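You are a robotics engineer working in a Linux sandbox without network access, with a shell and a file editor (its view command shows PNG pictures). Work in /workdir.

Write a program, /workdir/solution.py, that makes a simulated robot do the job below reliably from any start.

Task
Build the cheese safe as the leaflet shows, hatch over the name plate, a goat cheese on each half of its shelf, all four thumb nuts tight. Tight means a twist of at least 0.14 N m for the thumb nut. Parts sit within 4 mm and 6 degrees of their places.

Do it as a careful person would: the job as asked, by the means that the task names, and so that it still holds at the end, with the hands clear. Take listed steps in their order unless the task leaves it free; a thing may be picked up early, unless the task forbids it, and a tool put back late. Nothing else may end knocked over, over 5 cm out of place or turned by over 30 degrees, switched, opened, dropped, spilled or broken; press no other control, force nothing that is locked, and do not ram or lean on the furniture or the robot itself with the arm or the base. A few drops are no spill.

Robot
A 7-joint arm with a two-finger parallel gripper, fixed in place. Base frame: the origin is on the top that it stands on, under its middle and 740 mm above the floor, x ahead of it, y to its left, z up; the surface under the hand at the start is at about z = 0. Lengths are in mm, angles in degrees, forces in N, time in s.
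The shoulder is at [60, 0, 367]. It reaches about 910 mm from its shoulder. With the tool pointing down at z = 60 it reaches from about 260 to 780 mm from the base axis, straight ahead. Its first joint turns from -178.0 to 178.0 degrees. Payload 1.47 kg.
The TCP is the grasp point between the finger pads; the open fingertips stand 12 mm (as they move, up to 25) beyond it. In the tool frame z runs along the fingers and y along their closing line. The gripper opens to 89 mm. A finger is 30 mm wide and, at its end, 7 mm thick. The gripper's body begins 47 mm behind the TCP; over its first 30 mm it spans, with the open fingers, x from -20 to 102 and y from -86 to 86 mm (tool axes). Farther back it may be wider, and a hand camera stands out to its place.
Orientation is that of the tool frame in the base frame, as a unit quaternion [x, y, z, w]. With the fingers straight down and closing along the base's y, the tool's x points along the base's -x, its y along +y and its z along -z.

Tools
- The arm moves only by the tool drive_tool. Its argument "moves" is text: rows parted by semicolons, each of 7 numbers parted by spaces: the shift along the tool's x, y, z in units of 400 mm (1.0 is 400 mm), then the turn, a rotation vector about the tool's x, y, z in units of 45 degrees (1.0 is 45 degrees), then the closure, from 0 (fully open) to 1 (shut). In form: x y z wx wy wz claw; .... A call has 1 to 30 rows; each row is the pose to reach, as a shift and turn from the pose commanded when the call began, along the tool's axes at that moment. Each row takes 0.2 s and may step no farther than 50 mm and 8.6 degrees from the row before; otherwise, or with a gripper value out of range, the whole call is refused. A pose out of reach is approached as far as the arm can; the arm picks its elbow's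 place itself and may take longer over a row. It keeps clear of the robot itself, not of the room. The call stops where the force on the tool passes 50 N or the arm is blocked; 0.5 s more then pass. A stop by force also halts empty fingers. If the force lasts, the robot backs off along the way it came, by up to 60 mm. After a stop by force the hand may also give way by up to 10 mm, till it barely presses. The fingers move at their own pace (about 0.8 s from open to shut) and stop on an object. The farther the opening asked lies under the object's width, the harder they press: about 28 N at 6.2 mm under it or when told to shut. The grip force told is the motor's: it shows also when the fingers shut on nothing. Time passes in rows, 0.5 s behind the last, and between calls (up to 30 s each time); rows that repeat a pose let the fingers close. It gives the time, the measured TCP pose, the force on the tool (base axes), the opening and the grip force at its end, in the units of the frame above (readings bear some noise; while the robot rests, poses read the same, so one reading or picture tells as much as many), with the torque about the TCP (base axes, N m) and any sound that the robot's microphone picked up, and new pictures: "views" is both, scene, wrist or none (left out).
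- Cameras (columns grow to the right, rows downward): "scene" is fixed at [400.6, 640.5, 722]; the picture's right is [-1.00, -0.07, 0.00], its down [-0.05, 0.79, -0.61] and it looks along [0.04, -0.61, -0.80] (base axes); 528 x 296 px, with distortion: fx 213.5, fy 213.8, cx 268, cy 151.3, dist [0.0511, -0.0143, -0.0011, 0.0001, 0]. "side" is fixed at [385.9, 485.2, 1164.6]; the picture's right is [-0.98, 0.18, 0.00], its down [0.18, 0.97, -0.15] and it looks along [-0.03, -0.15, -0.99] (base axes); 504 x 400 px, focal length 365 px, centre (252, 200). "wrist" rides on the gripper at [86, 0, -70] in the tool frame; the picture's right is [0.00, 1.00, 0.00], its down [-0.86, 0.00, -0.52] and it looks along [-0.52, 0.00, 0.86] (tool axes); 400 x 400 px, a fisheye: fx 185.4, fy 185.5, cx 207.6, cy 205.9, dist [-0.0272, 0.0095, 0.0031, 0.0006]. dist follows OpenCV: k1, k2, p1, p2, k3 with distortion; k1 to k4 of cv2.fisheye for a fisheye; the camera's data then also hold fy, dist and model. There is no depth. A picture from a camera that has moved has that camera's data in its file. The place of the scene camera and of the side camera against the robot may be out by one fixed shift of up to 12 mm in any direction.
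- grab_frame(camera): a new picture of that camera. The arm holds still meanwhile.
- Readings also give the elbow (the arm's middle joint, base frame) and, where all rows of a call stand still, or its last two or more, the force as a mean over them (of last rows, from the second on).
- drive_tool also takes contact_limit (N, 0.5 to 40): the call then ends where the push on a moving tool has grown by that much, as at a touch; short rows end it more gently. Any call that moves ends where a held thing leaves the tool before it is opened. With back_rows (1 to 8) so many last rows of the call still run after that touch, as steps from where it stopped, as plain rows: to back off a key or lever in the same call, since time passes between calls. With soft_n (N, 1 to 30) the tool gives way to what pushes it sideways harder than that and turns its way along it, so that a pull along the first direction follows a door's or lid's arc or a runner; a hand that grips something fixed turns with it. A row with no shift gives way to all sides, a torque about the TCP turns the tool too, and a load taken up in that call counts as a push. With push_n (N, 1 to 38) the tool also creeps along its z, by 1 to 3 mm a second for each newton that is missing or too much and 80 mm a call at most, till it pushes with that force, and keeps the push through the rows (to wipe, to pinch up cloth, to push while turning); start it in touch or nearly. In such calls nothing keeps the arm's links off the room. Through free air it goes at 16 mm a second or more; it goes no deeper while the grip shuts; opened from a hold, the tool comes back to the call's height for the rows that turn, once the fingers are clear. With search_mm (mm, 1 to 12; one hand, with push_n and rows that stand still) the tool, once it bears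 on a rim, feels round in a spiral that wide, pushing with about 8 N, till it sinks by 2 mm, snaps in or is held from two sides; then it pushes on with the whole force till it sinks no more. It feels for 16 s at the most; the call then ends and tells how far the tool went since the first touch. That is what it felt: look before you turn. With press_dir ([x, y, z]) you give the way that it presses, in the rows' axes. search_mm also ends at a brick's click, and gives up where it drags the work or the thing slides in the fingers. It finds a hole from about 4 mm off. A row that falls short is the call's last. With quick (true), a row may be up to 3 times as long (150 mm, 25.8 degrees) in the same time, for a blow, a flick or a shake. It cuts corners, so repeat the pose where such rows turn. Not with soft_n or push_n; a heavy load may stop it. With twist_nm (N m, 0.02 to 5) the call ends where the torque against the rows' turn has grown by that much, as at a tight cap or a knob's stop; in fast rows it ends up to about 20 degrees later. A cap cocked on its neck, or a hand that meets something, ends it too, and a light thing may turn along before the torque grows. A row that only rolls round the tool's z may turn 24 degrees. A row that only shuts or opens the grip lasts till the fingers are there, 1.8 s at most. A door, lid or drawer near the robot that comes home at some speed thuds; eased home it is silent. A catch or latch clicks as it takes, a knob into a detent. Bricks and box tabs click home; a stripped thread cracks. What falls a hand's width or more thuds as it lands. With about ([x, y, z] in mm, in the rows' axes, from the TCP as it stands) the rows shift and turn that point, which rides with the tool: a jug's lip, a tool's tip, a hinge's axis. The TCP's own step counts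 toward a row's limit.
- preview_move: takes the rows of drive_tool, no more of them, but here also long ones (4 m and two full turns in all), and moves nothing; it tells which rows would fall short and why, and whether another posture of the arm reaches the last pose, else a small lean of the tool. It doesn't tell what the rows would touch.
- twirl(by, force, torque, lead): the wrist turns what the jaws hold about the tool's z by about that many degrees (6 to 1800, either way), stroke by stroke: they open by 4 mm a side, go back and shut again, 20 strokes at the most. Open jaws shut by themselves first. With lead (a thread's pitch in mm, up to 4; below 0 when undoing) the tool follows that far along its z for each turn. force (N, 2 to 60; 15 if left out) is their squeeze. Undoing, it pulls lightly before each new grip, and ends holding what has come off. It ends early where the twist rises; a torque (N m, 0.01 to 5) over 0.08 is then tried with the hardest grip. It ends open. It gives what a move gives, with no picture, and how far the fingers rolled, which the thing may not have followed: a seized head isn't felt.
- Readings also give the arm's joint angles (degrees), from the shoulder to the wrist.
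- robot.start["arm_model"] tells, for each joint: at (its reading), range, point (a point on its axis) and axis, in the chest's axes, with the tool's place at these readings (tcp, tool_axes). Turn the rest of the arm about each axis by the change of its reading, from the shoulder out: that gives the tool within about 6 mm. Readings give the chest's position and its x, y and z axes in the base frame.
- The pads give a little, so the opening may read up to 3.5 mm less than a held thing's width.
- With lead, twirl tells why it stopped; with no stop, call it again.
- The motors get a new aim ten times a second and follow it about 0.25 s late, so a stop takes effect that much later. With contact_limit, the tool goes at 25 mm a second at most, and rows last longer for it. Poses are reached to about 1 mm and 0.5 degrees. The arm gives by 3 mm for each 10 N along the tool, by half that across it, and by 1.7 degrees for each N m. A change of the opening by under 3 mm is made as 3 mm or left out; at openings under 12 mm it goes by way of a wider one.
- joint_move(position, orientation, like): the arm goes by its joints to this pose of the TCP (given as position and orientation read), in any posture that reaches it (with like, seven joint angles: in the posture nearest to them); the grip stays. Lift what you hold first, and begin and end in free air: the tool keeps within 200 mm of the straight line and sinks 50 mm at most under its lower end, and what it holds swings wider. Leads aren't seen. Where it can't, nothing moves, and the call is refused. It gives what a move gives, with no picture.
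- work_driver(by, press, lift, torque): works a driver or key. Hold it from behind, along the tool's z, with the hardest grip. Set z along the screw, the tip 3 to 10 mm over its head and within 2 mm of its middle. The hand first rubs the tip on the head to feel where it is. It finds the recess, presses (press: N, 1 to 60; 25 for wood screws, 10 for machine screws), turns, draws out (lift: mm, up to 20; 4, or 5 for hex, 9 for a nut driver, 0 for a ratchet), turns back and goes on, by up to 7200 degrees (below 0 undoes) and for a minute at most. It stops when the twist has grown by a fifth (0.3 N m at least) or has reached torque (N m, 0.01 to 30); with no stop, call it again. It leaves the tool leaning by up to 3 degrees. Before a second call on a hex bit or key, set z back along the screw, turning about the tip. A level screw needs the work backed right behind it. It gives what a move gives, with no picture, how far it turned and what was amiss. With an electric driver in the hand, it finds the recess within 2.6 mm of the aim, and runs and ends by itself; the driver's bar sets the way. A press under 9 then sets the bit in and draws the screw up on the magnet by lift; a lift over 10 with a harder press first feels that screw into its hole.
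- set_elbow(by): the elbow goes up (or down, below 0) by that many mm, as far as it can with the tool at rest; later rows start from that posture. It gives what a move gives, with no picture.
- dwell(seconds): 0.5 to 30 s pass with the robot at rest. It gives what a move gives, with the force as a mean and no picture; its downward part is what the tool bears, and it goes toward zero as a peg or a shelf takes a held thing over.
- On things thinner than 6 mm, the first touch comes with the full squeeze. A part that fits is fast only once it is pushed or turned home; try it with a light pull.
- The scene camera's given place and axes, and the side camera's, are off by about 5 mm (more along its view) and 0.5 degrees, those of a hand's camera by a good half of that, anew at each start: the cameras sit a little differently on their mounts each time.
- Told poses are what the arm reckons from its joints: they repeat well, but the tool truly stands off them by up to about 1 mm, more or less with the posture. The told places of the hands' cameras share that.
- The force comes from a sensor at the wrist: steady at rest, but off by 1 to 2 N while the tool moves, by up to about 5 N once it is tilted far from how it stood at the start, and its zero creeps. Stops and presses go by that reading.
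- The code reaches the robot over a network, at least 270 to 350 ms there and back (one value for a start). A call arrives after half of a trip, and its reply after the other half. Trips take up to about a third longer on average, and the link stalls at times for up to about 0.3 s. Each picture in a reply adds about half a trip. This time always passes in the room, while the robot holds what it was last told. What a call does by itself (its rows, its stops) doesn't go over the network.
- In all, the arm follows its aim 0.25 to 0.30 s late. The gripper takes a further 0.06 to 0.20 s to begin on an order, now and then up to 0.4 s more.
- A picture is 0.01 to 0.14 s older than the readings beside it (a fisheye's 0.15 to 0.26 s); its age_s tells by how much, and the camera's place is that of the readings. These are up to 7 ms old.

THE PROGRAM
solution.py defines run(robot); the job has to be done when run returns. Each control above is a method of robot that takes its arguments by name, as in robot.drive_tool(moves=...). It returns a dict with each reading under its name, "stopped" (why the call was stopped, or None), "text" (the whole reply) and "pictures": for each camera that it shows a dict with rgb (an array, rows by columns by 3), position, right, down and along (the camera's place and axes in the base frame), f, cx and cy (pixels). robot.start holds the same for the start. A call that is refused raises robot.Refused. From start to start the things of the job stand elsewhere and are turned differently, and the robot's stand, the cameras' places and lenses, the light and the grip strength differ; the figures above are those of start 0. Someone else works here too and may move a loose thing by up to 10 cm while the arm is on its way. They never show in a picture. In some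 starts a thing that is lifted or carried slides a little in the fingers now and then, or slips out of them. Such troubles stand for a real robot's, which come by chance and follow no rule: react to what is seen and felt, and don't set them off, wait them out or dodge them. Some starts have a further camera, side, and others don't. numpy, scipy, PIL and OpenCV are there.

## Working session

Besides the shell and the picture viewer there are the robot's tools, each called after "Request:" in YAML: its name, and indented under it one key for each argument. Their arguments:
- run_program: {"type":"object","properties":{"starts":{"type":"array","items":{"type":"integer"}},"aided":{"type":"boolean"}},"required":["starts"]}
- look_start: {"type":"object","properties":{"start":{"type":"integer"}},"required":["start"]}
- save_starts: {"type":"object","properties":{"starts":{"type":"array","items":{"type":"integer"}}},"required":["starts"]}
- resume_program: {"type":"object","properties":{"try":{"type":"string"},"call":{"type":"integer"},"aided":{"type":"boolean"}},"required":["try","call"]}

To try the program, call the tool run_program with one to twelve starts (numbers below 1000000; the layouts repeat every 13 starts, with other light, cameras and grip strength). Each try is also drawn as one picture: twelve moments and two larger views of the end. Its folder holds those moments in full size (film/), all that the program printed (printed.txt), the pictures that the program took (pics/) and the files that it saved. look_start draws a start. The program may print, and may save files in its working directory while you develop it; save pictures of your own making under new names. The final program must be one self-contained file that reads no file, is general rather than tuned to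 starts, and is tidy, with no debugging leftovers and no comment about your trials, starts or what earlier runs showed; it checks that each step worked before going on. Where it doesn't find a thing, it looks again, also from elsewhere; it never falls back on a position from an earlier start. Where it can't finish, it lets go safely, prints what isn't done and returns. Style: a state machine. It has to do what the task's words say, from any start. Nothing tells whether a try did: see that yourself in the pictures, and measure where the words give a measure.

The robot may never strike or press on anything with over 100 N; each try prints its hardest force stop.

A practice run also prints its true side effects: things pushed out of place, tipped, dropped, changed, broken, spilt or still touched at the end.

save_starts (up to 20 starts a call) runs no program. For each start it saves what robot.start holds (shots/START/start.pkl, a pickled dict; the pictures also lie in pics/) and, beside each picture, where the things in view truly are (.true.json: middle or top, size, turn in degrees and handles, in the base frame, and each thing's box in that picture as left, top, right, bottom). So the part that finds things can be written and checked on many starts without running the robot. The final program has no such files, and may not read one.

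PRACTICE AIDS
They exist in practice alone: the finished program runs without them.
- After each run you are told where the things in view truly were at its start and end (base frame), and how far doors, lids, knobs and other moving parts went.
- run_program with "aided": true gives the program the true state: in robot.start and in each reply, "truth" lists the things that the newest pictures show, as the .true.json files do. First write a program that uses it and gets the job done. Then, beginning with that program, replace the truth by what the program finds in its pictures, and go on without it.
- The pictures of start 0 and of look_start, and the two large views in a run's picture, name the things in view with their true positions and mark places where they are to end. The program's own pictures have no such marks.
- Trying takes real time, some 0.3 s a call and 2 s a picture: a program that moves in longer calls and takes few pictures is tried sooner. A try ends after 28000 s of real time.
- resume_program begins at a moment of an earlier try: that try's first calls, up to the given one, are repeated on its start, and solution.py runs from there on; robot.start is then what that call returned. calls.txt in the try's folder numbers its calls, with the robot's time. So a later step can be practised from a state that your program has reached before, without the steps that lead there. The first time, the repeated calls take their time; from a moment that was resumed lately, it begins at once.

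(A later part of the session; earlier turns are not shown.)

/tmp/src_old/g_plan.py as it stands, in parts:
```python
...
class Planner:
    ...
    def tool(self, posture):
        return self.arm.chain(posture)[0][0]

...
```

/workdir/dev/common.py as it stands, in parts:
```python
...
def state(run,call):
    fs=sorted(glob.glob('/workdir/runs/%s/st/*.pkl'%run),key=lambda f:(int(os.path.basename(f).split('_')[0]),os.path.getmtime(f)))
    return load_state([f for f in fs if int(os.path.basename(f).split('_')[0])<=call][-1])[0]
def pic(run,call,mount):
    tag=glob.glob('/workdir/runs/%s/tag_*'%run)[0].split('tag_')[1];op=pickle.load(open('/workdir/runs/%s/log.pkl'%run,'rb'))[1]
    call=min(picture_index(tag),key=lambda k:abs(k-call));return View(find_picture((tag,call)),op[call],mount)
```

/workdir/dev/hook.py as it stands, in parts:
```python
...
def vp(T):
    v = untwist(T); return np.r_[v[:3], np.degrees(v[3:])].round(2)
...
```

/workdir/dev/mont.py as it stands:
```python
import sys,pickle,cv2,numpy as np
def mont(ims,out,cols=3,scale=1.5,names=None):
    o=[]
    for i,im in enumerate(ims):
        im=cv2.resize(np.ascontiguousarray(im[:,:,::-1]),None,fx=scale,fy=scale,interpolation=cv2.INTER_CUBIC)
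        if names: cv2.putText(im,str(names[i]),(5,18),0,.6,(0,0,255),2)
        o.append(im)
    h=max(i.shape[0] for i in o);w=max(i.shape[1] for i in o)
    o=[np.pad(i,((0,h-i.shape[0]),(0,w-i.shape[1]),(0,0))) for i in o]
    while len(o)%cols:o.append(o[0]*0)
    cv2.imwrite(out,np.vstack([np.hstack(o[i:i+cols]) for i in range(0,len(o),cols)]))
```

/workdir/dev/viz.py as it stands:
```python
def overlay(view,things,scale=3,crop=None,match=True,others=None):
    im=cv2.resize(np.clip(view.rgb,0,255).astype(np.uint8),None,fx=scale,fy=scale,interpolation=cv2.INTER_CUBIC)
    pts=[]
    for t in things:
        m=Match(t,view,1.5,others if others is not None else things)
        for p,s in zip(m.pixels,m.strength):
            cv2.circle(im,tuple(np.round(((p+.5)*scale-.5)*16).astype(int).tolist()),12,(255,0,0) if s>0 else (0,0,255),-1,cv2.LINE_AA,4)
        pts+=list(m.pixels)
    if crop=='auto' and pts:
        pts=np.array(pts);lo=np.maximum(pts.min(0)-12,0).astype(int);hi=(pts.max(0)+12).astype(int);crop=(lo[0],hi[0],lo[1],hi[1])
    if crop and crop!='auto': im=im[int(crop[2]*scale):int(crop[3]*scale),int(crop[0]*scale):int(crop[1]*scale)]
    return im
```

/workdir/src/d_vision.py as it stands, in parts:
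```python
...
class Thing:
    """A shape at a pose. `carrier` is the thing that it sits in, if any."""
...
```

```bash
cd /workdir; cat src/i_room.py src/j_seat.py
```

```text
# ---------------------------------------------------------------- what stands where

FIXTURES = (BASE, ROOF, SHELF, RACK, TRAY, LEAFLET)
SMALL_PARTS = {POST: 4, CHEESE: 2, NUT: 4}
# the least support with which a thing counts as seen from close by
SEEN = {BASE: 0.4, RACK: 0.35, ROOF: 0.4, SHELF: 0.4, POST: 0.5, CHEESE: 0.4, NUT: 0.4, LONG_SCREEN: 0.35, SHORT_SCREEN: 0.35, HATCH: 0.35}


class Room:
    """The things that are known, and leads to small parts that still want a close look."""

    def __init__(self):
        self.things, self.leads, self.maps = [], [], None

    def all(self, shape):
        return [thing for thing in self.things if thing.shape is shape]

    def one(self, shape):
        return next(iter(self.all(shape)), None)

    def besides(self, thing):
        return [other for other in self.things if other is not thing and other.carrier is not thing]

    def put(self, thing, T):
        """Moves a thing and what it carries."""
        motion = T @ inverse(thing.pose)
        for part in with_riders(thing, self.things):
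            part.pose = motion @ part.pose

    def find_fixtures(self, views):
        maps = Maps(views, (200, 0), 860, 4)
        for shape in FIXTURES:
            if not self.one(shape):
                found = [(score + fit(thing, nearest_views(views, thing.middle, 6), self.things, (6, 4, 3, 2)), thing)
                         for score, thing in search(shape, maps, self.things, 4)]
                score, thing = max(found, key=lambda pair: pair[0], default=(0, None))
                note('fixture', shape.name, [round(pair[0], 2) for pair in found], thing and thing.pose[:2, 3])
                if score > 0.7:
                    self.things.append(thing)
                    self.things += [Thing(panel, thing.pose @ rack_seat(x), thing) for x, panel in zip(RACK_SLOTS, RACKED) if shape is RACK]

    def find_leads(self, views):
        """Notes where the small parts that are still missing may be, the likeliest first."""
        middles = np.array([thing.middle[:2] for thing in self.things if thing.shape is not LEAFLET])
        low, high = middles.min(0), middles.max(0)
        self.maps, self.leads = Maps(views, (low + high) / 2, (high - low).max() / 2 + 280, 2.5), []
        for shape, count in SMALL_PARTS.items():
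            if len(self.all(shape)) < count:
                found = search(shape, self.maps, [STAND] + self.things, 3 * count)
                if shape is POST:
                    found = [(score + self._best(thing, [thing.pose], nearest_views(views, thing.middle, 5)), thing) for score, thing in found]
                found.sort(key=lambda pair: -pair[0])
                note('leads', shape.name, [(round(score, 2), thing.middle.round()) for score, thing in found])
                self.leads += [thing for _, thing in found]

    def next_lead(self):
        """The likeliest place of a missing part where no known thing is."""
        self.leads = [lead for lead in self.leads if len(self.all(lead.shape)) < SMALL_PARTS[lead.shape]
                      and all(lead.gap(thing) > -7.5 and thing.distance(lead.middle) > 0 for thing in self.things)]
        return self.leads.pop(0) if self.leads else None

    def _best(self, thing, guesses, views):
        """Moves the thing to the best fit among the guessed poses and their variants. Returns its support."""
        fits = []
        for guess in guesses:
            for T in variants(Thing(thing.shape, guess)):
                self.put(thing, T)
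                fits.append((settle(thing, views, self.things), thing.pose))
        score, T = max(fits, key=lambda pair: pair[0])
        self.put(thing, T)
        return score

    def refind(self, thing, views):
        """Measures a thing in close views, where it was or else near by. Returns whether they show it."""
        if thing.carrier:
            seen = self.refind(thing.carrier, views)
            return seen and fit(thing, views, self.things, (3, 2, 1.5), SEATED, thing.pose) > SEEN[thing.shape]
        known, others = thing.pose, self.besides(thing)
        score = self._best(thing, [known], views)
        if score < SEEN[thing.shape] + 0.2:
            guesses = [found.pose for _, found in search(thing.shape, Maps(views, thing.middle, 150 + thing.shape.radius, 2.5), [STAND] + others, 3)]
            if thing.shape is BASE:
                guesses = [T if T[:3, 0] @ known[:3, 0] > 0 else T @ turn(Z, 180) for T in guesses]
            score = self._best(thing, [thing.pose] + guesses, views)
        note('refind', thing.shape.name, round(score, 2), thing.middle.round(1), np.round(apart(known, thing.pose), 1))
        if score < SEEN[thing.shape]:
            self.put(thing, known)
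        return score >= SEEN[thing.shape]

    def bare_spots(self, radius, thing):
        """Places on the table, within easy reach, where the survey showed nothing and no other thing stands."""
        grid = np.array(list(itertools.product(np.arange(-300.0, 800, 20), np.arange(-700.0, 700, 20), [0])))
        reach = np.linalg.norm(grid[:, :2] - SHOULDER[:2], axis=1)
        grid, reach = grid[(reach > 230) & (reach < 700)], reach[(reach > 230) & (reach < 700)]
        around = grid[:, None] + np.vstack([oval(radius + 25, radius + 25, 0), oval(radius / 2, radius / 2, 0, 6)])
        wood = self.maps.colour_at('wood', 0, around).min(1)
        room = np.min([other.distance(grid + (0, 0, z)) for other in [STAND] + self.besides(thing) for z in (4, 60)], 0) - radius
        cost = np.abs(reach - 450) / 150 + np.clip(110 - room, 0, None) / 25 + np.linalg.norm(grid - thing.middle, axis=1) / 400
        spots = []
        for i in np.argsort(cost):
            if wood[i] > 0.4 and room[i] > 12 and all(np.linalg.norm(grid[i] - spot) > 45 for spot in spots):
                spots.append(grid[i])
        return spots


def rack_seat(x):
    return flat(x, 0, -90, SLOT_FLOOR)


def facing_score(thing, views, others, inside, outside, image):
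    """How much higher `image(view)` is on some points of the thing's -y side than on others, less the same for its +y side."""
    scores = []
    for T in (thing.pose, thing.pose @ turn(Z, 180)):
        points, total, weights = apply(T, np.vstack([inside, outside])), 0.0, 0.05
        for view in views:
            ray, pixels = view.eye - points.mean(0), view.project(points)
            seen = view.shows(pixels) & view.open_to(points, others)
            here, beside = np.split(seen, [len(inside)])
            if ray @ T[:3, 1] < 0 and here.mean() > 0.5 and beside.mean() > 0.3:
                values, weight = np.split(view.sample(pixels, image(view)), [len(inside)]), (unit(ray) @ T[:3, 1] * 300 / np.linalg.norm(ray)) ** 2
                total, weights = total + weight * (values[0][here].mean() - values[1][beside].mean()), weights + weight
        scores.append(total / weights)
    note('facing', thing.shape.name, np.round(scores, 2))
    return scores[0] - scores[1]


def name_plate_score(base, views, others):
    return facing_score(base, views, others, [(x, -86.5, z) for x in range(-28, 29, 7) for z in (12, 17)],
                        [(side * x, -86.5, 14) for side in (1, -1) for x in range(46, 80, 7)], lambda view: view.rgb[..., 2] / view.light)


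def pull_score(hatch, views, others):
    return facing_score(hatch, views, others, [(x, -6.5, 165) for x in range(-15, 16, 5)],
                        [(side * x, -6.5, 165) for side in (1, -1) for x in range(32, 60, 6)], lambda view: view.yellow)


# ---------------------------------------------------------------- joints made by touch

HOVER = 9.0  # how high a part waits over the first thing that it could meet


def come_to_rest(feeler, touch=3.0, tolerance=2.6):
    """Lowers the part until it is borne. Returns whether that is at the height of its place."""
    borne = not feeler.lower(shift(z=-2 * tolerance), 1.2, touch)
    note('rest', borne, round(feeler.height, 1), feeler.force.round(1))
    return borne and abs(feeler.height) < tolerance


def seat_post(feeler, entry):
    """Over the rod and into the socket. The post is left to the outside of its play, which gives the panels more room."""
    if not (feeler.lower(shift(z=entry - 9), 1.5, 7, lattice((2.5, 2.5, 1), (6, 6, 0))) and feeler.lower(shift(z=9), 8, 7)
            and feeler.lower(shift(z=2), 1, 2.5, lattice((0.8, 0.8, 2), (1.7, 1.7, 6.5)))):
        return False
    feeler.nudge(-unit(X + Y), 3.5, 1.2, 0)
    return come_to_rest(feeler)


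def seat_panel(feeler, entry, half, start, slant):
    """One lower corner goes into its groove and to the groove's bottom, then the other corner, `slant` higher, comes down."""
    lead = np.sign(apply(inverse(feeler.held), CAMERA[:3, 3] - 60 * X)[0] + 1e-6) if abs(inverse(feeler.held)[0, 3]) > half / 2 else np.sign(feeler.held[0, 0])
    corner, sway = (lead * half, 0, 0), math.degrees(0.7 / (2 * half))
    slanted = about(corner, turn(Y, lead * math.degrees(slant / (2 * half))))
    feeler.go(shift(z=start + 5) @ slanted, offset=shift(-lead * slant / 8))
    if not feeler.lower(shift(z=entry - 3.5) @ slanted, 1, 0.9, lattice((1.2, 0.7, 1), (2.6, 2.9, 0))):
        return False
    feeler.nudge(lead * X, 5, 0.9, 0.2)
    return (feeler.lower(shift(z=entry - 4), 1, 0.9, lattice((0.6, 1, sway), (1.3, 0, 5.2 * sway)), corner)
            and feeler.lower(shift(z=entry - 10), 1.5, 2, lattice((0.6, 1, sway), (1.3, 0, 3.2 * sway)), corner)
            and feeler.lower(shift(z=4), 5, 9) and come_to_rest(feeler, max(3.0, feeler.force[2] + 2)))


def seat_plate(feeler, entry):
    """The shelf between the posts, or the roof onto the rods."""
    return (feeler.lower(shift(z=entry - 6), 1, 1.0, lattice((0.8, 0.8, 0.45), (2.5, 2.5, 1.4)))
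            and feeler.lower(shift(z=4), 5, 9) and come_to_rest(feeler, max(4.0, feeler.force[2] + 2)))


def seat_nut(feeler, entry):
    """Onto the tip of the rod, as far as it goes without turning."""
    if not feeler.lower(shift(z=entry - 1.5), 0.8, 3, lattice((1.2, 1.2, 1), (3.7, 3.7, 0))):
        return False
    feeler.lower(shift(z=-2), 0.8, 3)
    note('nut at', round(feeler.height, 1), feeler.force.round(1))
    return True


def seat(feeler, shape, goal):
    """Brings the held part from its hover to rest at the goal. Returns whether it is there."""
    if shape is CHEESE:
        feeler.lower(shift(z=-1.5), 1.5, 0.6)
        return abs(feeler.height) < 7
    if not goal.carrier:
        return come_to_rest(feeler, 1.0, 6)
    if shape is POST:
        return seat_post(feeler, goal.entry)
    if shape is NUT:
        return seat_nut(feeler, goal.entry)
    if shape in (SHELF, ROOF):
        return seat_plate(feeler, goal.entry)
    if shape is HATCH and goal.job:
        return seat_panel(feeler, SOCKET_FLOOR + POST_HEIGHT - DECK, LONG, goal.entry, 6.5)
    return seat_panel(feeler, goal.entry, shape.high[0], goal.entry, 9)
```

```bash
cd /workdir; cat src/k_build.py; cat dev/hook.py; cat dev/build.sh dev/common.py
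```

```text
# ---------------------------------------------------------------- the job

class Job:
    """A part's place on the base, and the height at which the part first meets what is built."""

    def __init__(self, name, shape, seat, meets):
        self.name, self.shape, self.seat, self.entry = name, shape, seat, meets - seat[2, 3]
        self.part, self.done = None, False


def leaflet_steps():
    shelf, top = DECK + SCREEN_HEIGHT, SOCKET_FLOOR + POST_HEIGHT
    upper, nuts = shelf + SHELF_PLATE, top + ROOF_PLATE
    corners = list(zip(('front left', 'front right', 'back right', 'back left'), CORNERS, range(0, 360, 90)))

    def screens(tier, z):
        return [Job(f'{tier} back screen', LONG_SCREEN, flat(0, ROD_Y, 0, z), top),
                Job(f'{tier} left screen', SHORT_SCREEN, flat(-ROD_X, 0, 90, z), top),
                Job(f'{tier} right screen', SHORT_SCREEN, flat(ROD_X, 0, 90, z), top)]

    return [[Job(f'{name} post', POST, flat(a * ROD_X, b * ROD_Y, yaw, SOCKET_FLOOR), ROD_TOP) for name, (a, b), yaw in corners],
            screens('lower', DECK),
            [Job('shelf', SHELF, shift(z=shelf), top)],
            [Job(f'{name} cheese', CHEESE, shift(x, 0, upper), upper) for name, x in (('left', -45), ('right', 45))],
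            screens('upper', upper),
            [Job('roof', ROOF, shift(z=top), ROD_TOP)],
            [Job(f'{name} nut', NUT, shift(a * ROD_X, b * ROD_Y, nuts), ROD_TOP) for name, (a, b), _ in corners],
            [Job('hatch', HATCH, shift(0, -ROD_Y, DECK), nuts + NUT_HEIGHT)]]


class Goal(namedtuple('Goal', 'job carrier seat rest entry')):
    """Where a thing is to go: `seat` is an upright frame on the carrier or the table, `rest` the thing's pose in it."""

    @property
    def frame(self):
        return self.carrier.pose @ self.seat if self.carrier else self.seat

    @property
    def place(self):
        return self.frame @ self.rest


State = enum.Enum('State', 'SURVEY INSPECT ORIENT CHOOSE LOCATE GRASP CARRY INSERT TIGHTEN RELEASE RECOVER REVIEW RETIRE DONE')
SURVEY_HEIGHT = 325.0
TIGHT = 0.2  # N m; the task asks for 0.14


class Builder:
    """The state machine. Each state is a method that returns the next state or raises Trouble."""

    def __init__(self, robot):
        self.arm, self.room, self.steps = Arm(robot), Room(), leaflet_steps()
        self.planner = Planner(self.arm.kinematics)
        self.thing = self.plan = self.held = None  # the thing at hand, the plan for it, and its pose in the tool's frame
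        self.views, self.surveys, self.oriented, self.setbacks = [], 0, False, Counter()

    def run(self, state=State.SURVEY):
        while state is not State.DONE:
            checkpoint(self, state)
            try:
                state = getattr(self, state.name.lower())()
            except Trouble as trouble:
                print(f'{state.name.lower()}: {trouble}')
                state = State.DONE if state is State.RETIRE else State.RETIRE if state is State.RECOVER else State.RECOVER

    # ---- helpers

    @property
    def open_jobs(self):
        """What is left of the first step that is not finished."""
        return next((jobs for step in self.steps if (jobs := [job for job in step if not job.done])), [])

    @property
    def load(self):
        """The grasp as it truly is, if something is held."""
        return None if self.held is None else self.plan.pick.grasp._replace(tool=inverse(self.held))

    def obstacles(self, without=None):
        return Obstacles([thing for thing in self.room.things + self.room.leads if thing is not without])

    def travel(self, posture):
        self.arm.swing(self.planner.swing(self.arm.posture, posture, self.obstacles(), self.arm.opening, self.load))

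    def follow(self, way, first=1, **options):
        """Goes out along a way, which is taken to begin where the tool stands when `first` is 1."""
        self.arm.move(*(self.fix @ tool for tool in way.tools[first:]), **options)

    def look_at(self, target, least_height, count=2):
        """Views of a point from different sides."""
        views = []
        for _ in range(count):
            posture = self.planner.viewpoint(target, self.obstacles(), self.arm.opening, self.arm.posture, least_height,
                                             [view.eye for view in views])
            if posture is not None:
                self.travel(posture)
                views.append(self.arm.look())
        return views

    def job_goals(self, thing):
        base = self.room.one(BASE)
        return [Goal(job, base, job.seat, mirror, job.entry) for job in self.open_jobs if job.shape is thing.shape
                for mirror in thing.shape.mirrors]

    def direct_plan(self, thing, things, patience=0.5):
        if upright(thing):
            return self.planner.carry(thing, fitting_grasps(thing.shape), self.job_goals(thing), things, patience)
        return None

    def better_places(self, thing):
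        """Lists of goals where a thing may be put so that it can be taken better."""
        shape = thing.shape
        if shape in RACKED:
            rack = self.room.one(RACK)
            seats = [rack_seat(x) for x, panel in zip(RACK_SLOTS, RACKED) if panel.high[0] == shape.high[0]]
            return [[Goal(None, rack, seat, mirror, RACK_TOP - SLOT_FLOOR) for mirror in shape.mirrors] for seat in seats
                    if all(other.distance(apply(rack.pose @ seat, shape.middle)) > 0 for other in self.room.things)]
        rests = [turn(Z, yaw) @ mirror for yaw in range(0, 360, 30) for mirror in (shape.mirrors if shape is POST else [LEVEL])]
        return [[Goal(None, None, shift(*spot), rest, 0) for rest in rests] for spot in self.room.bare_spots(shape.high[1], thing)[:12]]

    def make_plan(self, thing, detours=True):
        """A plan that puts the thing in its place, or else one that brings it to where such a plan exists."""
        things = self.obstacles(thing)
        plan = self.direct_plan(thing, things)
        if plan or not detours:
            return plan
        grasps = [grasp for grasp in moving_grasps(thing) if self.planner.access(grasp, thing.pose, things)]
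        for goals in self.better_places(thing) if grasps else ():
            plan = self.planner.carry(thing, grasps, goals, things, 1.0, lambda goal: self.direct_plan(standing(thing.shape, goal.place), things, 99))
            if plan:
                return plan
        for spot in self.room.bare_spots(thing.shape.radius, thing)[:6] if grasps and thing.shape in (POST, NUT) else ():
            rests = [lying(thing.shape, thing.shape.high[0]) @ turn(Z, roll) for roll in range(0, 360, 90 if thing.shape is POST else 30)]
            goals = [Goal(None, None, flat(*spot[:2], yaw), rest, 0) for yaw in range(0, 360, 45) for rest in rests]
            plan = self.planner.carry(thing, grasps, goals, things, 2.0)
            if plan:
                return plan
        return None

    def measure_load(self, view):
        """Finds how the thing sits in the fingers."""
        thing = Thing(self.thing.shape, view.tool @ self.held)
        if thing.shape in RACKED:
            play = ((1.5, 0.5, 1), (0.7, 0.7, 0.7))
        else:
            play = ((2.5, 0.7, 2.5), (1, 2.5, 1))
        score = fit(thing, [view], self.room.things, (5, 3, 2, 1.5), play, view.tool)
        note('in hand', round(score, 2), vp(inverse(view.tool) @ thing.pose @ inverse(self.held)), self.arm.opening)
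        self.held = inverse(view.tool) @ thing.pose
        return thing

    def check_grip(self):
        grasp = self.plan.pick.grasp
        if (self.arm.squeeze < 0.5 if grasp.shape is CHEESE else abs(self.arm.opening - grasp.width - 0.5) > 3):
            raise Trouble(f'the fingers do not hold the {grasp.shape.name}')

    # ---- states

    def survey(self):
        """Looks over the whole table from two arcs."""
        arm, self.surveys = self.arm, self.surveys + 1
        if self.surveys > 5:
            return State.RETIRE
        arm.grip(FULLY_OPEN)
        if not self.room.things:
            arm.move(shift(z=max(0, SURVEY_HEIGHT - arm.tool[2, 3])) @ arm.tool)
        things, views, side = self.obstacles(), [], (-1) ** self.surveys
        for radius, headings in ((340, np.arange(120, -125, -20)), (560, np.arange(-120, 145, 15))):
            for heading in headings + 5 * (self.surveys - 1):
                tool = flat(*SHOULDER[:2], heading) @ downward((radius, 0, SURVEY_HEIGHT), 90 * side, 15)
                posture = next((q for q in arm.kinematics.postures(tool) if self.planner.room(q, things, FULLY_OPEN) > SWING_ROOM), None)
                if posture is not None:
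                    self.travel(posture)
                    views.append(arm.look())
            side = -side
        if self.surveys == 1:
            calibrate(views)
        self.room.find_fixtures(views)
        if not all(self.room.one(shape) for shape in (BASE, ROOF, SHELF, RACK)):
            return State.SURVEY
        if not self.oriented:
            calibrate(views, [thing for thing in self.room.things if thing.shape in (BASE, ROOF, SHELF, TRAY)])
            note('mount', vp(arm.mount))
        self.room.find_leads(views)
        self.views = views
        return State.INSPECT

    def inspect(self):
        """Takes a close look at one lead."""
        self.thing, lead = None, self.room.next_lead()
        if not lead:
            if any(len(self.room.all(shape)) < count for shape, count in SMALL_PARTS.items()):
                return State.SURVEY
            return State.CHOOSE if self.oriented else State.ORIENT
        self.room.things.append(lead)
        views = self.look_at(lead.middle, 205 if len(self.room.all(POST)) < 4 or lead.shape is POST else 130)
        if not views or not self.room.refind(lead, views):
            self.room.things.remove(lead)
        return State.INSPECT

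    def orient(self):
        """Finds the side of the base with the name plate, and that of the hatch with the pull."""
        for shape, facing, aside in ((BASE, name_plate_score, (0, 150, 0)), (HATCH, pull_score, (0, 70, 110))):
            thing, views = self.room.one(shape), self.views
            for side in (1, -1, 0):
                score = facing(thing, views, self.room.things)
                if abs(score) > 0.12:
                    break
                if not side:
                    raise Trouble(f'the front of the {shape.name} cannot be told')
                views = views + self.look_at(apply(thing.pose, np.multiply(aside, (1, side, 1))), 205)
            if score < 0:
                thing.pose = thing.pose @ turn(Z, 180)
        self.oriented = True
        return State.CHOOSE

    def choose(self):
        """Picks the next part of the step, first among those that can go straight to their place."""
        if not self.open_jobs:
            return State.REVIEW
        shapes, built = [job.shape for job in self.open_jobs], [job.part for step in self.steps for job in step if job.done]
        parts = [thing for thing in self.room.things if thing.shape in shapes and thing not in built and self.setbacks[thing] < 6]
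        parts.sort(key=lambda thing: (self.setbacks[thing], np.linalg.norm(thing.middle - self.arm.tool[:3, 3])))
        for detours in (False, True):
            for self.thing in parts:
                if self.make_plan(self.thing, detours):
                    return State.LOCATE
        print('no part of this step can be taken')
        return State.RETIRE

    def locate(self):
        thing = self.thing
        self.views = self.look_at(thing.middle, 130)
        if not self.views or not self.room.refind(thing, self.views):
            raise Trouble(f'the {thing.shape.name} is not where it was')
        self.plan = self.make_plan(thing)
        if not self.plan:
            raise Trouble(f'the {thing.shape.name} cannot be taken as it lies')
        note('plan', thing.shape.name, self.plan.goal.job and self.plan.goal.job.name, 'cost %.1f' % self.plan.cost, vp(self.plan.pick.grasp.tool), self.plan.goal.place[:3, 3].round())
        return State.GRASP

    def grasp(self):
        arm, thing, pick = self.arm, self.thing, self.plan.pick
        grasp = pick.grasp
        arm.grip(grasp.opening)
        self.travel(pick.empty.posture)
        arm.move(*pick.empty.tools[:2:-1])
        view = arm.look()
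        if thing.carrier:
            fit(thing, [view] + self.views, self.room.things, (3, 2, 1.5), SEATED, thing.pose)
        else:
            settle(thing, [view, view] + self.views, self.room.things, (3, 2, 1.5))
        score = support(thing, [view], self.room.things, 1.5)
        note('last look', round(score, 2), np.round(apart(thing.pose, pick.place), 1))
        if score < 0.8 * SEEN[thing.shape] or apart(thing.pose, pick.place)[0] > 8:
            raise Trouble(f'the {thing.shape.name} has been moved')
        tool = thing.pose @ grasp.tool
        arm.move(tool @ shift(z=5 - BACK_OFF))
        if not arm.attempt(tool, step=4, contact_limit=5):
            raise Trouble(f'the fingers met something beside the {thing.shape.name}')
        zero = arm.wrench
        for opening in (54, 50.5, 47) if thing.shape is CHEESE else (0,):
            arm.grip(opening)
            if arm.squeeze > 2:
                break
        note('grip', arm.opening, arm.squeeze, (arm.wrench - zero).round(2))
        self.check_grip()
        self.held = inverse(grasp.tool)
        self.room.things.remove(thing)
        arm.move(arm.tool @ twist(arm.deflection((arm.wrench - zero) * (1, 1, 0, 0, 0, 0))))
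        self.fix = arm.tool @ inverse(pick.loaded.tools[0])
        self.follow(pick.loaded, step=12)
        self.check_grip()
        return State.CARRY

    def carry(self):
        """Brings the thing to a hover over its goal, measuring both as it comes near."""
        arm, goal, put = self.arm, self.plan.goal, self.plan.put
        self.travel(put.loaded.posture)
        hover = goal.entry + HOVER
        for reaches in ((6, 4, 3, 2), (3, 2, 1.5), (2, 1.5)):
            self.check_grip()
            view = arm.look()
            load = self.measure_load(view)
            if goal.carrier:
                before = goal.carrier.pose
                score = fit(goal.carrier, [view], self.room.things + [load], reaches, ((2, 2, 0.7), (0.15, 0.15, 0.7)))
                note('carrier', round(score, 2), vp(inverse(before) @ goal.carrier.pose))
                if score < 0.8 * SEEN[goal.carrier.shape]:
                    raise Trouble(f'the {goal.carrier.shape.name} is not where it was')
            target = goal.frame @ shift(z=hover) @ goal.rest @ inverse(self.held)
            off = apart(arm.tool, target)[0]
            fix = target @ inverse(shift(z=hover) @ put.loaded.tools[0])
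            arm.move(*[fix @ tool for tool in put.loaded.tools[::-1] if target[2, 3] + 5 < (fix @ tool)[2, 3] < arm.tool[2, 3] + 5], target, step=15)
            if off < 2.5:
                break
        return State.INSERT

    def insert(self):
        arm, goal, thing = self.arm, self.plan.goal, self.thing
        feeler = Feeler(arm, self.held @ inverse(goal.rest), goal.frame)
        seated = seat(feeler, thing.shape, goal)
        note('seat', seated, 'height %.1f' % feeler.height, vp(feeler.offset), feeler.force.round(1))
        if not seated:
            raise Trouble(f'the {thing.shape.name} does not go in')
        self.check_grip()
        if thing.shape is NUT and goal.job:
            return State.TIGHTEN
        feeler.unload()
        return State.RELEASE

    def tighten(self):
        for _ in range(3):
            reply = self.arm.robot.twirl(by=1800, force=20, torque=TIGHT, lead=1.0)
            self.arm._read(reply)
            self.arm.tool, self.arm.asked = self.arm.reading @ self.arm.bias, self.arm.opening
            note('twirl', self.arm.tool[:3, 3], [line for line in reply['text'].split('\n') if not line.startswith(('clock', 'position', 'orient', 'joint a', 'elbow', 'chest', 'truth'))])
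            if self.arm.stopped:
                break
        return State.RELEASE

    def release(self):
        arm, goal, thing, put = self.arm, self.plan.goal, self.thing, self.plan.put
        arm.grip(put.grasp.opening)
        thing.pose, thing.carrier, self.held = standing(thing.shape, goal.place).pose, goal.carrier, None
        self.room.things.append(thing)
        self.fix = arm.tool @ inverse(put.empty.tools[0])
        self.follow(put.empty)
        view = arm.look()
        if goal.job:
            seen = Thing(thing.shape, thing.pose)
            score = fit(seen, [view], self.room.besides(thing), (3, 2, 1.5), ((2, 2, 2), (1, 1, 2)))
            note('placed', goal.job.name, round(score, 2), vp(inverse(thing.pose) @ seen.pose))
            goal.job.part, goal.job.done = thing, True
            return State.CHOOSE
        return State.LOCATE

    def recover(self):
        return State.RETIRE

    def review(self):
        return State.RETIRE

    def retire(self):
        undone = [job.name for step in self.steps for job in step if not job.done]
        print('not done: ' + ', '.join(undone) if undone else 'the cheese safe is built')
        return State.DONE


def standing(shape, T):
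    """The thing at that pose, with a post's z axis taken upward."""
    return Thing(shape, T @ POST.mirrors[1] if shape is POST and T[2, 2] < -0.5 else T)


def run(robot):
    Builder(robot).run()


# ================= development hook (not part of the final program)
import pickle, os, time, sys, json
np.set_printoptions(precision=2, suppress=True, linewidth=200)
SHAPES = {k: v for k, v in list(globals().items()) if isinstance(v, Shape)}
DEV = dict(calls=0, clock=0, folder=os.getcwd(), t0=time.process_time(), log=[], pics={}, truth={})
def vp(T):
    v = untwist(T); return np.r_[v[:3], np.degrees(v[3:])].round(2)
def fmt(a):
    if isinstance(a, (list, tuple, np.ndarray)): return '(' + ' '.join(fmt(x) for x in a) + ')'
    return '%g' % round(float(a), 2) if isinstance(a, (float, np.floating)) else str(a)
def note(*a): print('  [%d]' % DEV['calls'], *map(fmt, a))
class Proxy:
    def __init__(s, robot): s.r, s.start, s.Refused = robot, robot.start, robot.Refused
    def __getattr__(s, name):
        def call(**kw):
            DEV['calls'] += 1
            try: d = getattr(s.r, name)(**kw)
            except s.r.Refused as e:
                DEV['log'].append((DEV['calls'], name, kw, str(e))); raise
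            DEV['clock'] = d.get('clock', DEV['clock'])
            for c in d.get('pictures', {}).values(): c['call'] = DEV['calls']
            DEV['log'].append((DEV['calls'], name, kw, {k: v for k, v in d.items() if k != 'pictures'}))
            t = d.get('text', '')
            for line in t.split('\n'):
                if 'sound' in line.lower(): note('!!', line[:100])
            if d.get('stopped'): note('stopped', name, d['stopped'][:110])
            return d
        return call
_view_init = View.__init__
def _init(self, picture, opening, mount):
    _view_init(self, picture, opening, mount); self.source = picture.get('source') or (RUN_TAG, picture.get('call'))
    DEV['pics'][self.source[1]] = opening
View.__init__ = _init
@functools.cache
def picture_index(tag):
    import glob
    folder = os.path.dirname(glob.glob('/workdir/runs/*/tag_' + tag)[0])
    calls = [c for c, name, kw, d in pickle.load(open(folder + '/log.pkl', 'rb'))[0] if name == 'grab_frame']
    files = sorted(glob.glob(folder + '/pics/*_wrist.png'), key=lambda f: int(os.path.basename(f).split('_')[0]))
    return dict(zip(calls, files[-len(calls):]))
def find_picture(source):
    f = picture_index(source[0])[source[1]]
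    c = json.load(open(f[:-3] + 'json')); c['rgb'] = cv2.imread(f)[:, :, ::-1]; c['source'] = source; return c
class Saver(pickle.Pickler):
    def persistent_id(s, o):
        if isinstance(o, Shape): return next((('shape', k) for k, v in SHAPES.items() if v is o), None)
        if isinstance(o, View): return ('view', o.source, o.opening)
        if isinstance(o, Maps): return ('maps', [(v.source, v.opening) for v in o.views], o.origin + (o.size - 1) / 2 * o.step, o.size * o.step / 2 - 0.01, o.step)
        if isinstance(o, Proxy): return ('robot',)
        if isinstance(o, type) and o.__name__ in globals(): return ('class', o.__name__)
        if o is s.mount: return ('mount',)
class Loader(pickle.Unpickler):
    def persistent_load(s, i):
        def view(source, opening):
            if source not in s.cache: s.cache[source] = View(find_picture(source), opening, s.mount)
            return s.cache[source]
        if i[0] == 'shape': return SHAPES[i[1]]
        if i[0] == 'class': return globals()[i[1]]
        if i[0] == 'view': return view(*i[1:])
        if i[0] == 'maps': return Maps([view(*v) for v in i[1]], *i[2:])
        return s.robot if i[0] == 'robot' else s.mount
def save_state(b, state, path):
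    with open(path, 'wb') as f:
        pickle.dump((b.arm.mount, state.name, DEV['calls']), f); s = Saver(f); s.mount = b.arm.mount; s.dump(b)
def load_state(path, robot=None):
    with open(path, 'rb') as f:
        mount, state, DEV['calls'] = pickle.load(f); s = Loader(f); s.mount, s.robot, s.cache = mount, robot, {}
        return s.load(), State[state]
def checkpoint(b, state):
    if not RUN_TAG: return
    print('%s call %d t %.0f cpu %.0f' % (state.name, DEV['calls'], DEV['clock'], time.process_time() - DEV['t0']), flush=True)
    os.makedirs('st', exist_ok=True); save_state(b, state, 'st/%d_%s.pkl' % (DEV['calls'], state.name))
    if STOP(b, state): raise SystemExit
RUN_TAG, RESUME = None, {}
def STOP(b, state): return False
def run(robot):
    global RUN_TAG
    import glob, io, contextlib, traceback
    robot = Proxy(robot)
    out = open('trace.txt', 'w', buffering=1)
    RUN_TAG = 'x%d_%d' % (time.time_ns(), os.getpid())
    open('tag_' + RUN_TAG, 'w').close()
    with contextlib.redirect_stdout(out):
        try:
            if 'arm_model' in robot.start and not RESUME: Builder(robot).run()
            else:
                path = RESUME['path'] if 'path' in RESUME else min(RESUME['paths'], key=lambda p: np.linalg.norm(load_state(p)[0].arm.posture - robot.start['joint angles']))
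                b, state = load_state(path, robot); b.run(State[RESUME['state']] if 'state' in RESUME else state)
        except SystemExit: pass
        except Exception: traceback.print_exc(file=out)
    pickle.dump((DEV['log'], DEV['pics']), open('log.pkl', 'wb')); out.close()
    L = open('trace.txt').read().split('\n')
    print('\n'.join([l[:160] for l in L[:-4] if l[:1].islower()][-6:] + [l[:160] for l in L[-4:]]))
#!/bin/bash
# development build: sources + hook + optional extra python text
cd /workdir; cat src/*.py dev/hook.py > solution.py; echo "$1" >> solution.py; python -c "import ast;ast.parse(open('solution.py').read())"
import sys,pickle,glob,json,time; sys.path.insert(0,'/workdir/dev')
from mont import mont
import os
for f in sorted(glob.glob('/workdir/src/*.py'))+['/workdir/dev/viz.py','/workdir/dev/hook.py']: exec(compile(open(f).read(),f,'exec'))
np.set_printoptions(precision=2,suppress=True,linewidth=160)
def survey(n):
    f=glob.glob(f'/workdir/runs/00[67]_start{n}/log.pkl')[0]; L=[l for l in pickle.load(open(f,'rb')) if l['name'][0]=='s']
    mount=np.eye(4); T={}
    for l in L:
        for t in l['truth']: T[(t['name'],tuple(t['centre']))]=t
    return [View(l['cam'],l['opening'],mount) for l in L],list(T.values())
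def state(run,call):
    fs=sorted(glob.glob('/workdir/runs/%s/st/*.pkl'%run),key=lambda f:(int(os.path.basename(f).split('_')[0]),os.path.getmtime(f)))
    return load_state([f for f in fs if int(os.path.basename(f).split('_')[0])<=call][-1])[0]
def pic(run,call,mount):
    tag=glob.glob('/workdir/runs/%s/tag_*'%run)[0].split('tag_')[1];op=pickle.load(open('/workdir/runs/%s/log.pkl'%run,'rb'))[1]
    call=min(picture_index(tag),key=lambda k:abs(k-call));return View(find_picture((tag,call)),op[call],mount)
```

```bash
cd /workdir; ls runs; sed -n '/^CHOOSE call 532/,$p' runs/020_start2/trace.txt | cut -c1-170; cat dev/lg.py dev/pic.py dev/viz.py dev/mont.py
```

```text
002_start6
003_start0
004_start0
005_start4
006_start1
006_start2
006_start3
006_start5
006_start6
006_start7
007_start10
007_start11
007_start12
007_start13
007_start4
007_start8
007_start9
008_start2
009_start2
010_start2
011_start2
012_start2
013_start2
014_start2
015_start2
016_start2
017_start2
018_start2
019_start2
020_start2
CHOOSE call 532 t 829 cpu 46
LOCATE call 532 t 829 cpu 51
  [537] refind rack 0.89 (325.3 312.5 13.8) (1.3 0.2)
  [537] plan short screen lower left screen cost 4.7 (20.24 0 71 179.01 0 18.82) (492 -84 25)
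GRASP call 537 t 843 cpu 57
  [541] last look 0.88 (0.3 0.3)
  [544] grip 8.1 27.3 (-0.6 0.5 0 0.04 0.02 0.02)
CARRY call 546 t 867 cpu 57
  [549] in hand 0.72 (-1.23 0.34 -0.41 -0 0.23 0.27) 8.1
  [549] carrier 0.78 (0.8 -1.68 0.64 0.11 0.2 0.53)
  [551] in hand 0.66 (0.78 -0.08 -0.58 0.03 1 -0.09) 8.1
  [551] carrier 0.78 (-0.09 0.37 0.31 0.02 -0.01 -0.05)
INSERT call 552 t 877 cpu 58
  [619] rest True -0.5 (-0.3 -0.5 3.6)
  [619] seat True height -0.5 (3.37 0.11 0.21 -0.07 -1.07 -0.43) (-0.3 -0.5 3.6)
RELEASE call 620 t 957 cpu 58
  [623] placed lower left screen 0.78 (1.31 0.35 -0.5 -0.08 0.22 -0.1)
CHOOSE call 623 t 961 cpu 58
LOCATE call 623 t 961 cpu 62
  [628] refind rack 0.9 (325.2 312.2 13.4) (0.4 0.1)
  [628] plan short screen lower right screen cost 5.0 (20.24 0 71 179.01 0 18.82) (364 45 25)
GRASP call 628 t 973 cpu 66
  [632] last look 0.88 (0.5 0.4)
  [635] grip 8.1 28.1 (0.1 0 -0.2 0 0 0)
CARRY call 637 t 996 cpu 66
  [640] in hand 0.64 (-1.32 0.24 -0.62 -0.24 0.41 0.42) 8.1
  [640] carrier 0.8 (-1.04 0.37 -0.41 -0.05 0.04 -0.14)
  [642] in hand 0.64 (-0.35 0.12 0.05 -0.04 -0 0.12) 8.1
  [642] carrier 0.79 (0.07 -0.35 -0.36 -0.06 0.08 -0.09)
INSERT call 643 t 1006 cpu 67
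  [729] rest True 3.3 (2.3 -1.5 6.1)
  [729] seat False height 3.3 (-2.4 -1.18 -0.23 0.25 1.17 -0.22) (2.3 -1.5 6.1)
insert: the short screen does not go in
RECOVER call 729 t 1129 cpu 67
RETIRE call 729 t 1129 cpu 67
not done: lower back screen, lower right screen, shelf, left cheese, right cheese, upper back screen, upper left screen, upper right screen, roof, front left nut, front r
import sys,pickle,numpy as np
from scipy.spatial.transform import Rotation as R
L=pickle.load(open('/workdir/runs/%s/log.pkl'%sys.argv[1],'rb'))[0];a,b=int(sys.argv[2]),int(sys.argv[3]);k=int(sys.argv[4]) if len(sys.argv)>4 else 1
z=None
for c,n,kw,d in L:
    if a<=c<=b and isinstance(d,dict) and 'position' in d:
        r=R.from_quat(d['orientation']);w=np.r_[d['force'],d['wrist_torque']]
        if z is None: z=w;p0=np.array(d['position']);r0=r;x=r.apply([1,0,0]);yaw=R.from_euler('z',-np.arctan2(x[1],x[0]));print('at',p0,w)
        f=lambda v,m='%.1f':' '.join(m%x for x in v)
        if (c-a)%k==0: print(c,n[0]+str(kw.get('moves','').count(';')+1),f(yaw.apply(d['position']-p0)),'|',f(yaw.apply((r*r0.inv()).as_rotvec(degrees=True))),'|F',f(yaw.apply((w-z)[:3])),'M',f(yaw.apply((w-z)[3:]),'%.2f'),d['opening'],(d['stopped'] or '')[:30])
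exec(open('/workdir/dev/common.py').read())
tag=glob.glob('/workdir/runs/%s/tag_*'%sys.argv[1])[0].split('tag_')[1];I=picture_index(tag);C=[min(I,key=lambda k:abs(k-int(c))) for c in sys.argv[4:]]
mont([cv2.imread(I[c])[:,:,::-1] for c in C],'/workdir/v/a.png',int(sys.argv[2]),float(sys.argv[3]),C)
def overlay(view,things,scale=3,crop=None,match=True,others=None):
    im=cv2.resize(np.clip(view.rgb,0,255).astype(np.uint8),None,fx=scale,fy=scale,interpolation=cv2.INTER_CUBIC)
    pts=[]
    for t in things:
        m=Match(t,view,1.5,others if others is not None else things)
        for p,s in zip(m.pixels,m.strength):
            cv2.circle(im,tuple(np.round(((p+.5)*scale-.5)*16).astype(int).tolist()),12,(255,0,0) if s>0 else (0,0,255),-1,cv2.LINE_AA,4)
        pts+=list(m.pixels)
    if crop=='auto' and pts:
        pts=np.array(pts);lo=np.maximum(pts.min(0)-12,0).astype(int);hi=(pts.max(0)+12).astype(int);crop=(lo[0],hi[0],lo[1],hi[1])
    if crop and crop!='auto': im=im[int(crop[2]*scale):int(crop[3]*scale),int(crop[0]*scale):int(crop[1]*scale)]
    return im
import sys,pickle,cv2,numpy as np
def mont(ims,out,cols=3,scale=1.5,names=None):
    o=[]
    for i,im in enumerate(ims):
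        im=cv2.resize(np.ascontiguousarray(im[:,:,::-1]),None,fx=scale,fy=scale,interpolation=cv2.INTER_CUBIC)
        if names: cv2.putText(im,str(names[i]),(5,18),0,.6,(0,0,255),2)
        o.append(im)
    h=max(i.shape[0] for i in o);w=max(i.shape[1] for i in o)
    o=[np.pad(i,((0,h-i.shape[0]),(0,w-i.shape[1]),(0,0))) for i in o]
    while len(o)%cols:o.append(o[0]*0)
    cv2.imwrite(out,np.vstack([np.hstack(o[i:i+cols]) for i in range(0,len(o),cols)]))
```

```bash
cd /workdir; python dev/lg.py 020_start2 622 660
```

```text
at [481.5 -92.9 234.8] [ 0.4   0.8   0.1  -0.13  0.08  0.  ]
622 d8 0.0 0.0 0.0 | 0.0 0.0 0.0 |F 0.0 0.0 0.0 M 0.00 0.00 0.00 21.9 
624 j1 -267.4 -88.0 198.1 | 24.3 35.0 36.5 |F -0.1 0.2 -0.2 M -0.01 0.02 -0.06 21.9 
625 j1 -177.0 -316.5 -87.3 | -4.4 11.0 44.3 |F 0.2 -0.1 -0.2 M 0.00 0.01 0.00 21.9 
627 j1 -178.3 -316.5 -86.1 | -10.9 7.8 104.2 |F 0.1 0.1 0.1 M 0.00 0.03 -0.01 21.9 
629 d1 -178.2 -316.3 -86.3 | -10.9 7.8 104.2 |F 0.1 0.1 0.1 M -0.01 0.03 -0.01 21.9 
630 j1 -190.1 -316.2 1.2 | 0.5 -1.1 179.7 |F 0.4 0.3 0.0 M -0.03 0.06 0.00 21.9 
631 d7 -189.8 -316.0 -119.4 | 0.4 -0.9 179.6 |F 0.4 0.4 0.1 M -0.06 0.04 0.00 21.9 
633 d1 -190.9 -315.3 -123.5 | 1.1 -0.6 179.5 |F 0.0 0.8 0.5 M -0.07 0.01 0.01 21.9 
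634 d9 -198.4 -315.6 -158.5 | 1.1 -0.6 179.6 |F 0.3 0.1 0.2 M -0.01 0.04 -0.01 21.9 
635 d1 -198.1 -315.6 -158.5 | 0.9 -0.7 179.6 |F 0.2 0.2 0.0 M -0.01 0.04 -0.01 8.1 
636 d1 -198.1 -315.6 -158.6 | 0.9 -0.7 179.6 |F 0.3 0.1 0.0 M -0.01 0.04 0.00 8.1 
637 d20 -197.0 -315.9 41.8 | 1.1 -0.6 179.5 |F 0.2 0.2 -0.2 M -0.01 0.06 0.00 8.1 
638 j1 -106.9 -231.4 47.9 | -7.3 7.0 90.4 |F 0.1 0.3 -0.1 M -0.01 0.03 -0.01 8.1 
639 j1 4.5 -179.6 61.6 | 0.4 -0.5 -0.2 |F 0.3 0.3 -0.2 M -0.01 0.04 0.00 8.1 
641 d6 7.0 -180.9 9.4 | 0.1 -0.1 0.4 |F 0.4 0.4 -0.1 M -0.03 0.06 0.00 8.1 
643 d1 6.5 -179.9 8.6 | 0.1 -0.1 0.4 |F 0.4 0.2 -0.1 M -0.01 0.07 0.00 8.1 
644 d1 11.6 -180.0 7.0 | 0.6 5.1 0.6 |F 0.4 0.1 -0.2 M 0.01 0.05 0.01 8.1 
645 d1 11.6 -179.9 5.8 | 0.5 5.0 0.6 |F 0.2 0.1 -0.2 M 0.01 0.03 0.01 8.1 
646 d1 11.5 -179.8 6.0 | 0.5 5.0 0.6 |F 0.2 0.1 -0.2 M 0.01 0.04 0.01 8.1 
647 d1 11.7 -180.0 4.5 | 0.5 5.0 0.6 |F 0.2 0.2 -0.2 M -0.01 0.06 0.01 8.1 
648 d1 11.7 -180.3 3.3 | 0.5 5.0 0.6 |F 0.4 0.1 -0.2 M -0.02 0.08 0.01 8.1 
649 d1 11.4 -180.1 2.8 | 0.5 5.0 0.6 |F -0.1 0.1 1.2 M 0.01 0.03 0.01 8.1 
650 d5 11.8 -180.9 2.7 | 0.5 4.9 0.5 |F 0.4 0.1 1.3 M -0.02 0.01 0.00 8.1 
651 d5 12.1 -179.1 2.8 | 0.5 4.9 0.5 |F 0.4 0.1 1.0 M -0.04 0.01 -0.01 8.1 
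652 d5 10.9 -179.8 2.8 | 0.5 4.9 0.5 |F 0.3 -0.0 0.8 M -0.01 0.00 -0.01 8.1 
653 d5 13.5 -180.1 2.9 | 0.5 5.0 0.6 |F 0.1 0.2 0.1 M 0.00 0.03 0.00 8.1 
654 d1 13.4 -180.1 2.9 | 0.5 4.9 0.5 |F 0.4 -0.0 2.4 M -0.04 -0.01 -0.02 8.1 
655 d5 13.1 -180.4 2.9 | 0.6 4.9 0.6 |F 0.3 0.6 2.6 M -0.02 0.01 0.00 8.1 
656 d5 13.2 -178.9 2.5 | 0.5 5.0 0.6 |F -0.1 0.4 2.3 M -0.04 0.02 -0.01 8.1 
657 d5 11.5 -180.2 2.7 | 0.5 4.9 0.5 |F 0.6 -0.1 3.0 M -0.05 -0.01 -0.01 8.1 
658 d5 13.6 -179.5 2.7 | 0.5 5.0 0.6 |F -0.1 0.1 2.5 M -0.02 -0.01 -0.01 8.1 
659 d5 13.0 -180.7 2.7 | 0.5 4.9 0.5 |F 0.1 0.1 2.2 M -0.02 -0.04 -0.01 8.1 
660 d5 13.0 -178.2 2.7 | 0.5 5.0 0.6 |F 0.4 -0.1 2.6 M -0.04 -0.01 -0.02 8.1 
```

```bash
cd /workdir; cat > dev/t29.py <<'E'
exec(open('/workdir/dev/common.py').read())
ims=[]
for st,calls in ((546,(549,551)),(637,(640,642))):
    b=state('020_start2',st)
    for c in calls:
        v=pic('020_start2',c,b.arm.mount)
        t=Thing(b.thing.shape,v.tool@b.held)
        im=overlay(v,[t],5,(150,260,60,300),others=[])
        ims.append(im)
        print(vp(b.held))
mont(ims,'/workdir/v/a.png',4,0.8)
E
python dev/t29.py
```

```text
[ -34.56   -0.     65.24 -179.01   -0.    -18.82]
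[ -34.56   -0.     65.24 -179.01   -0.    -18.82]
[ -34.56   -0.     65.24 -179.01   -0.    -18.82]
[ -34.56   -0.     65.24 -179.01   -0.    -18.82]
```

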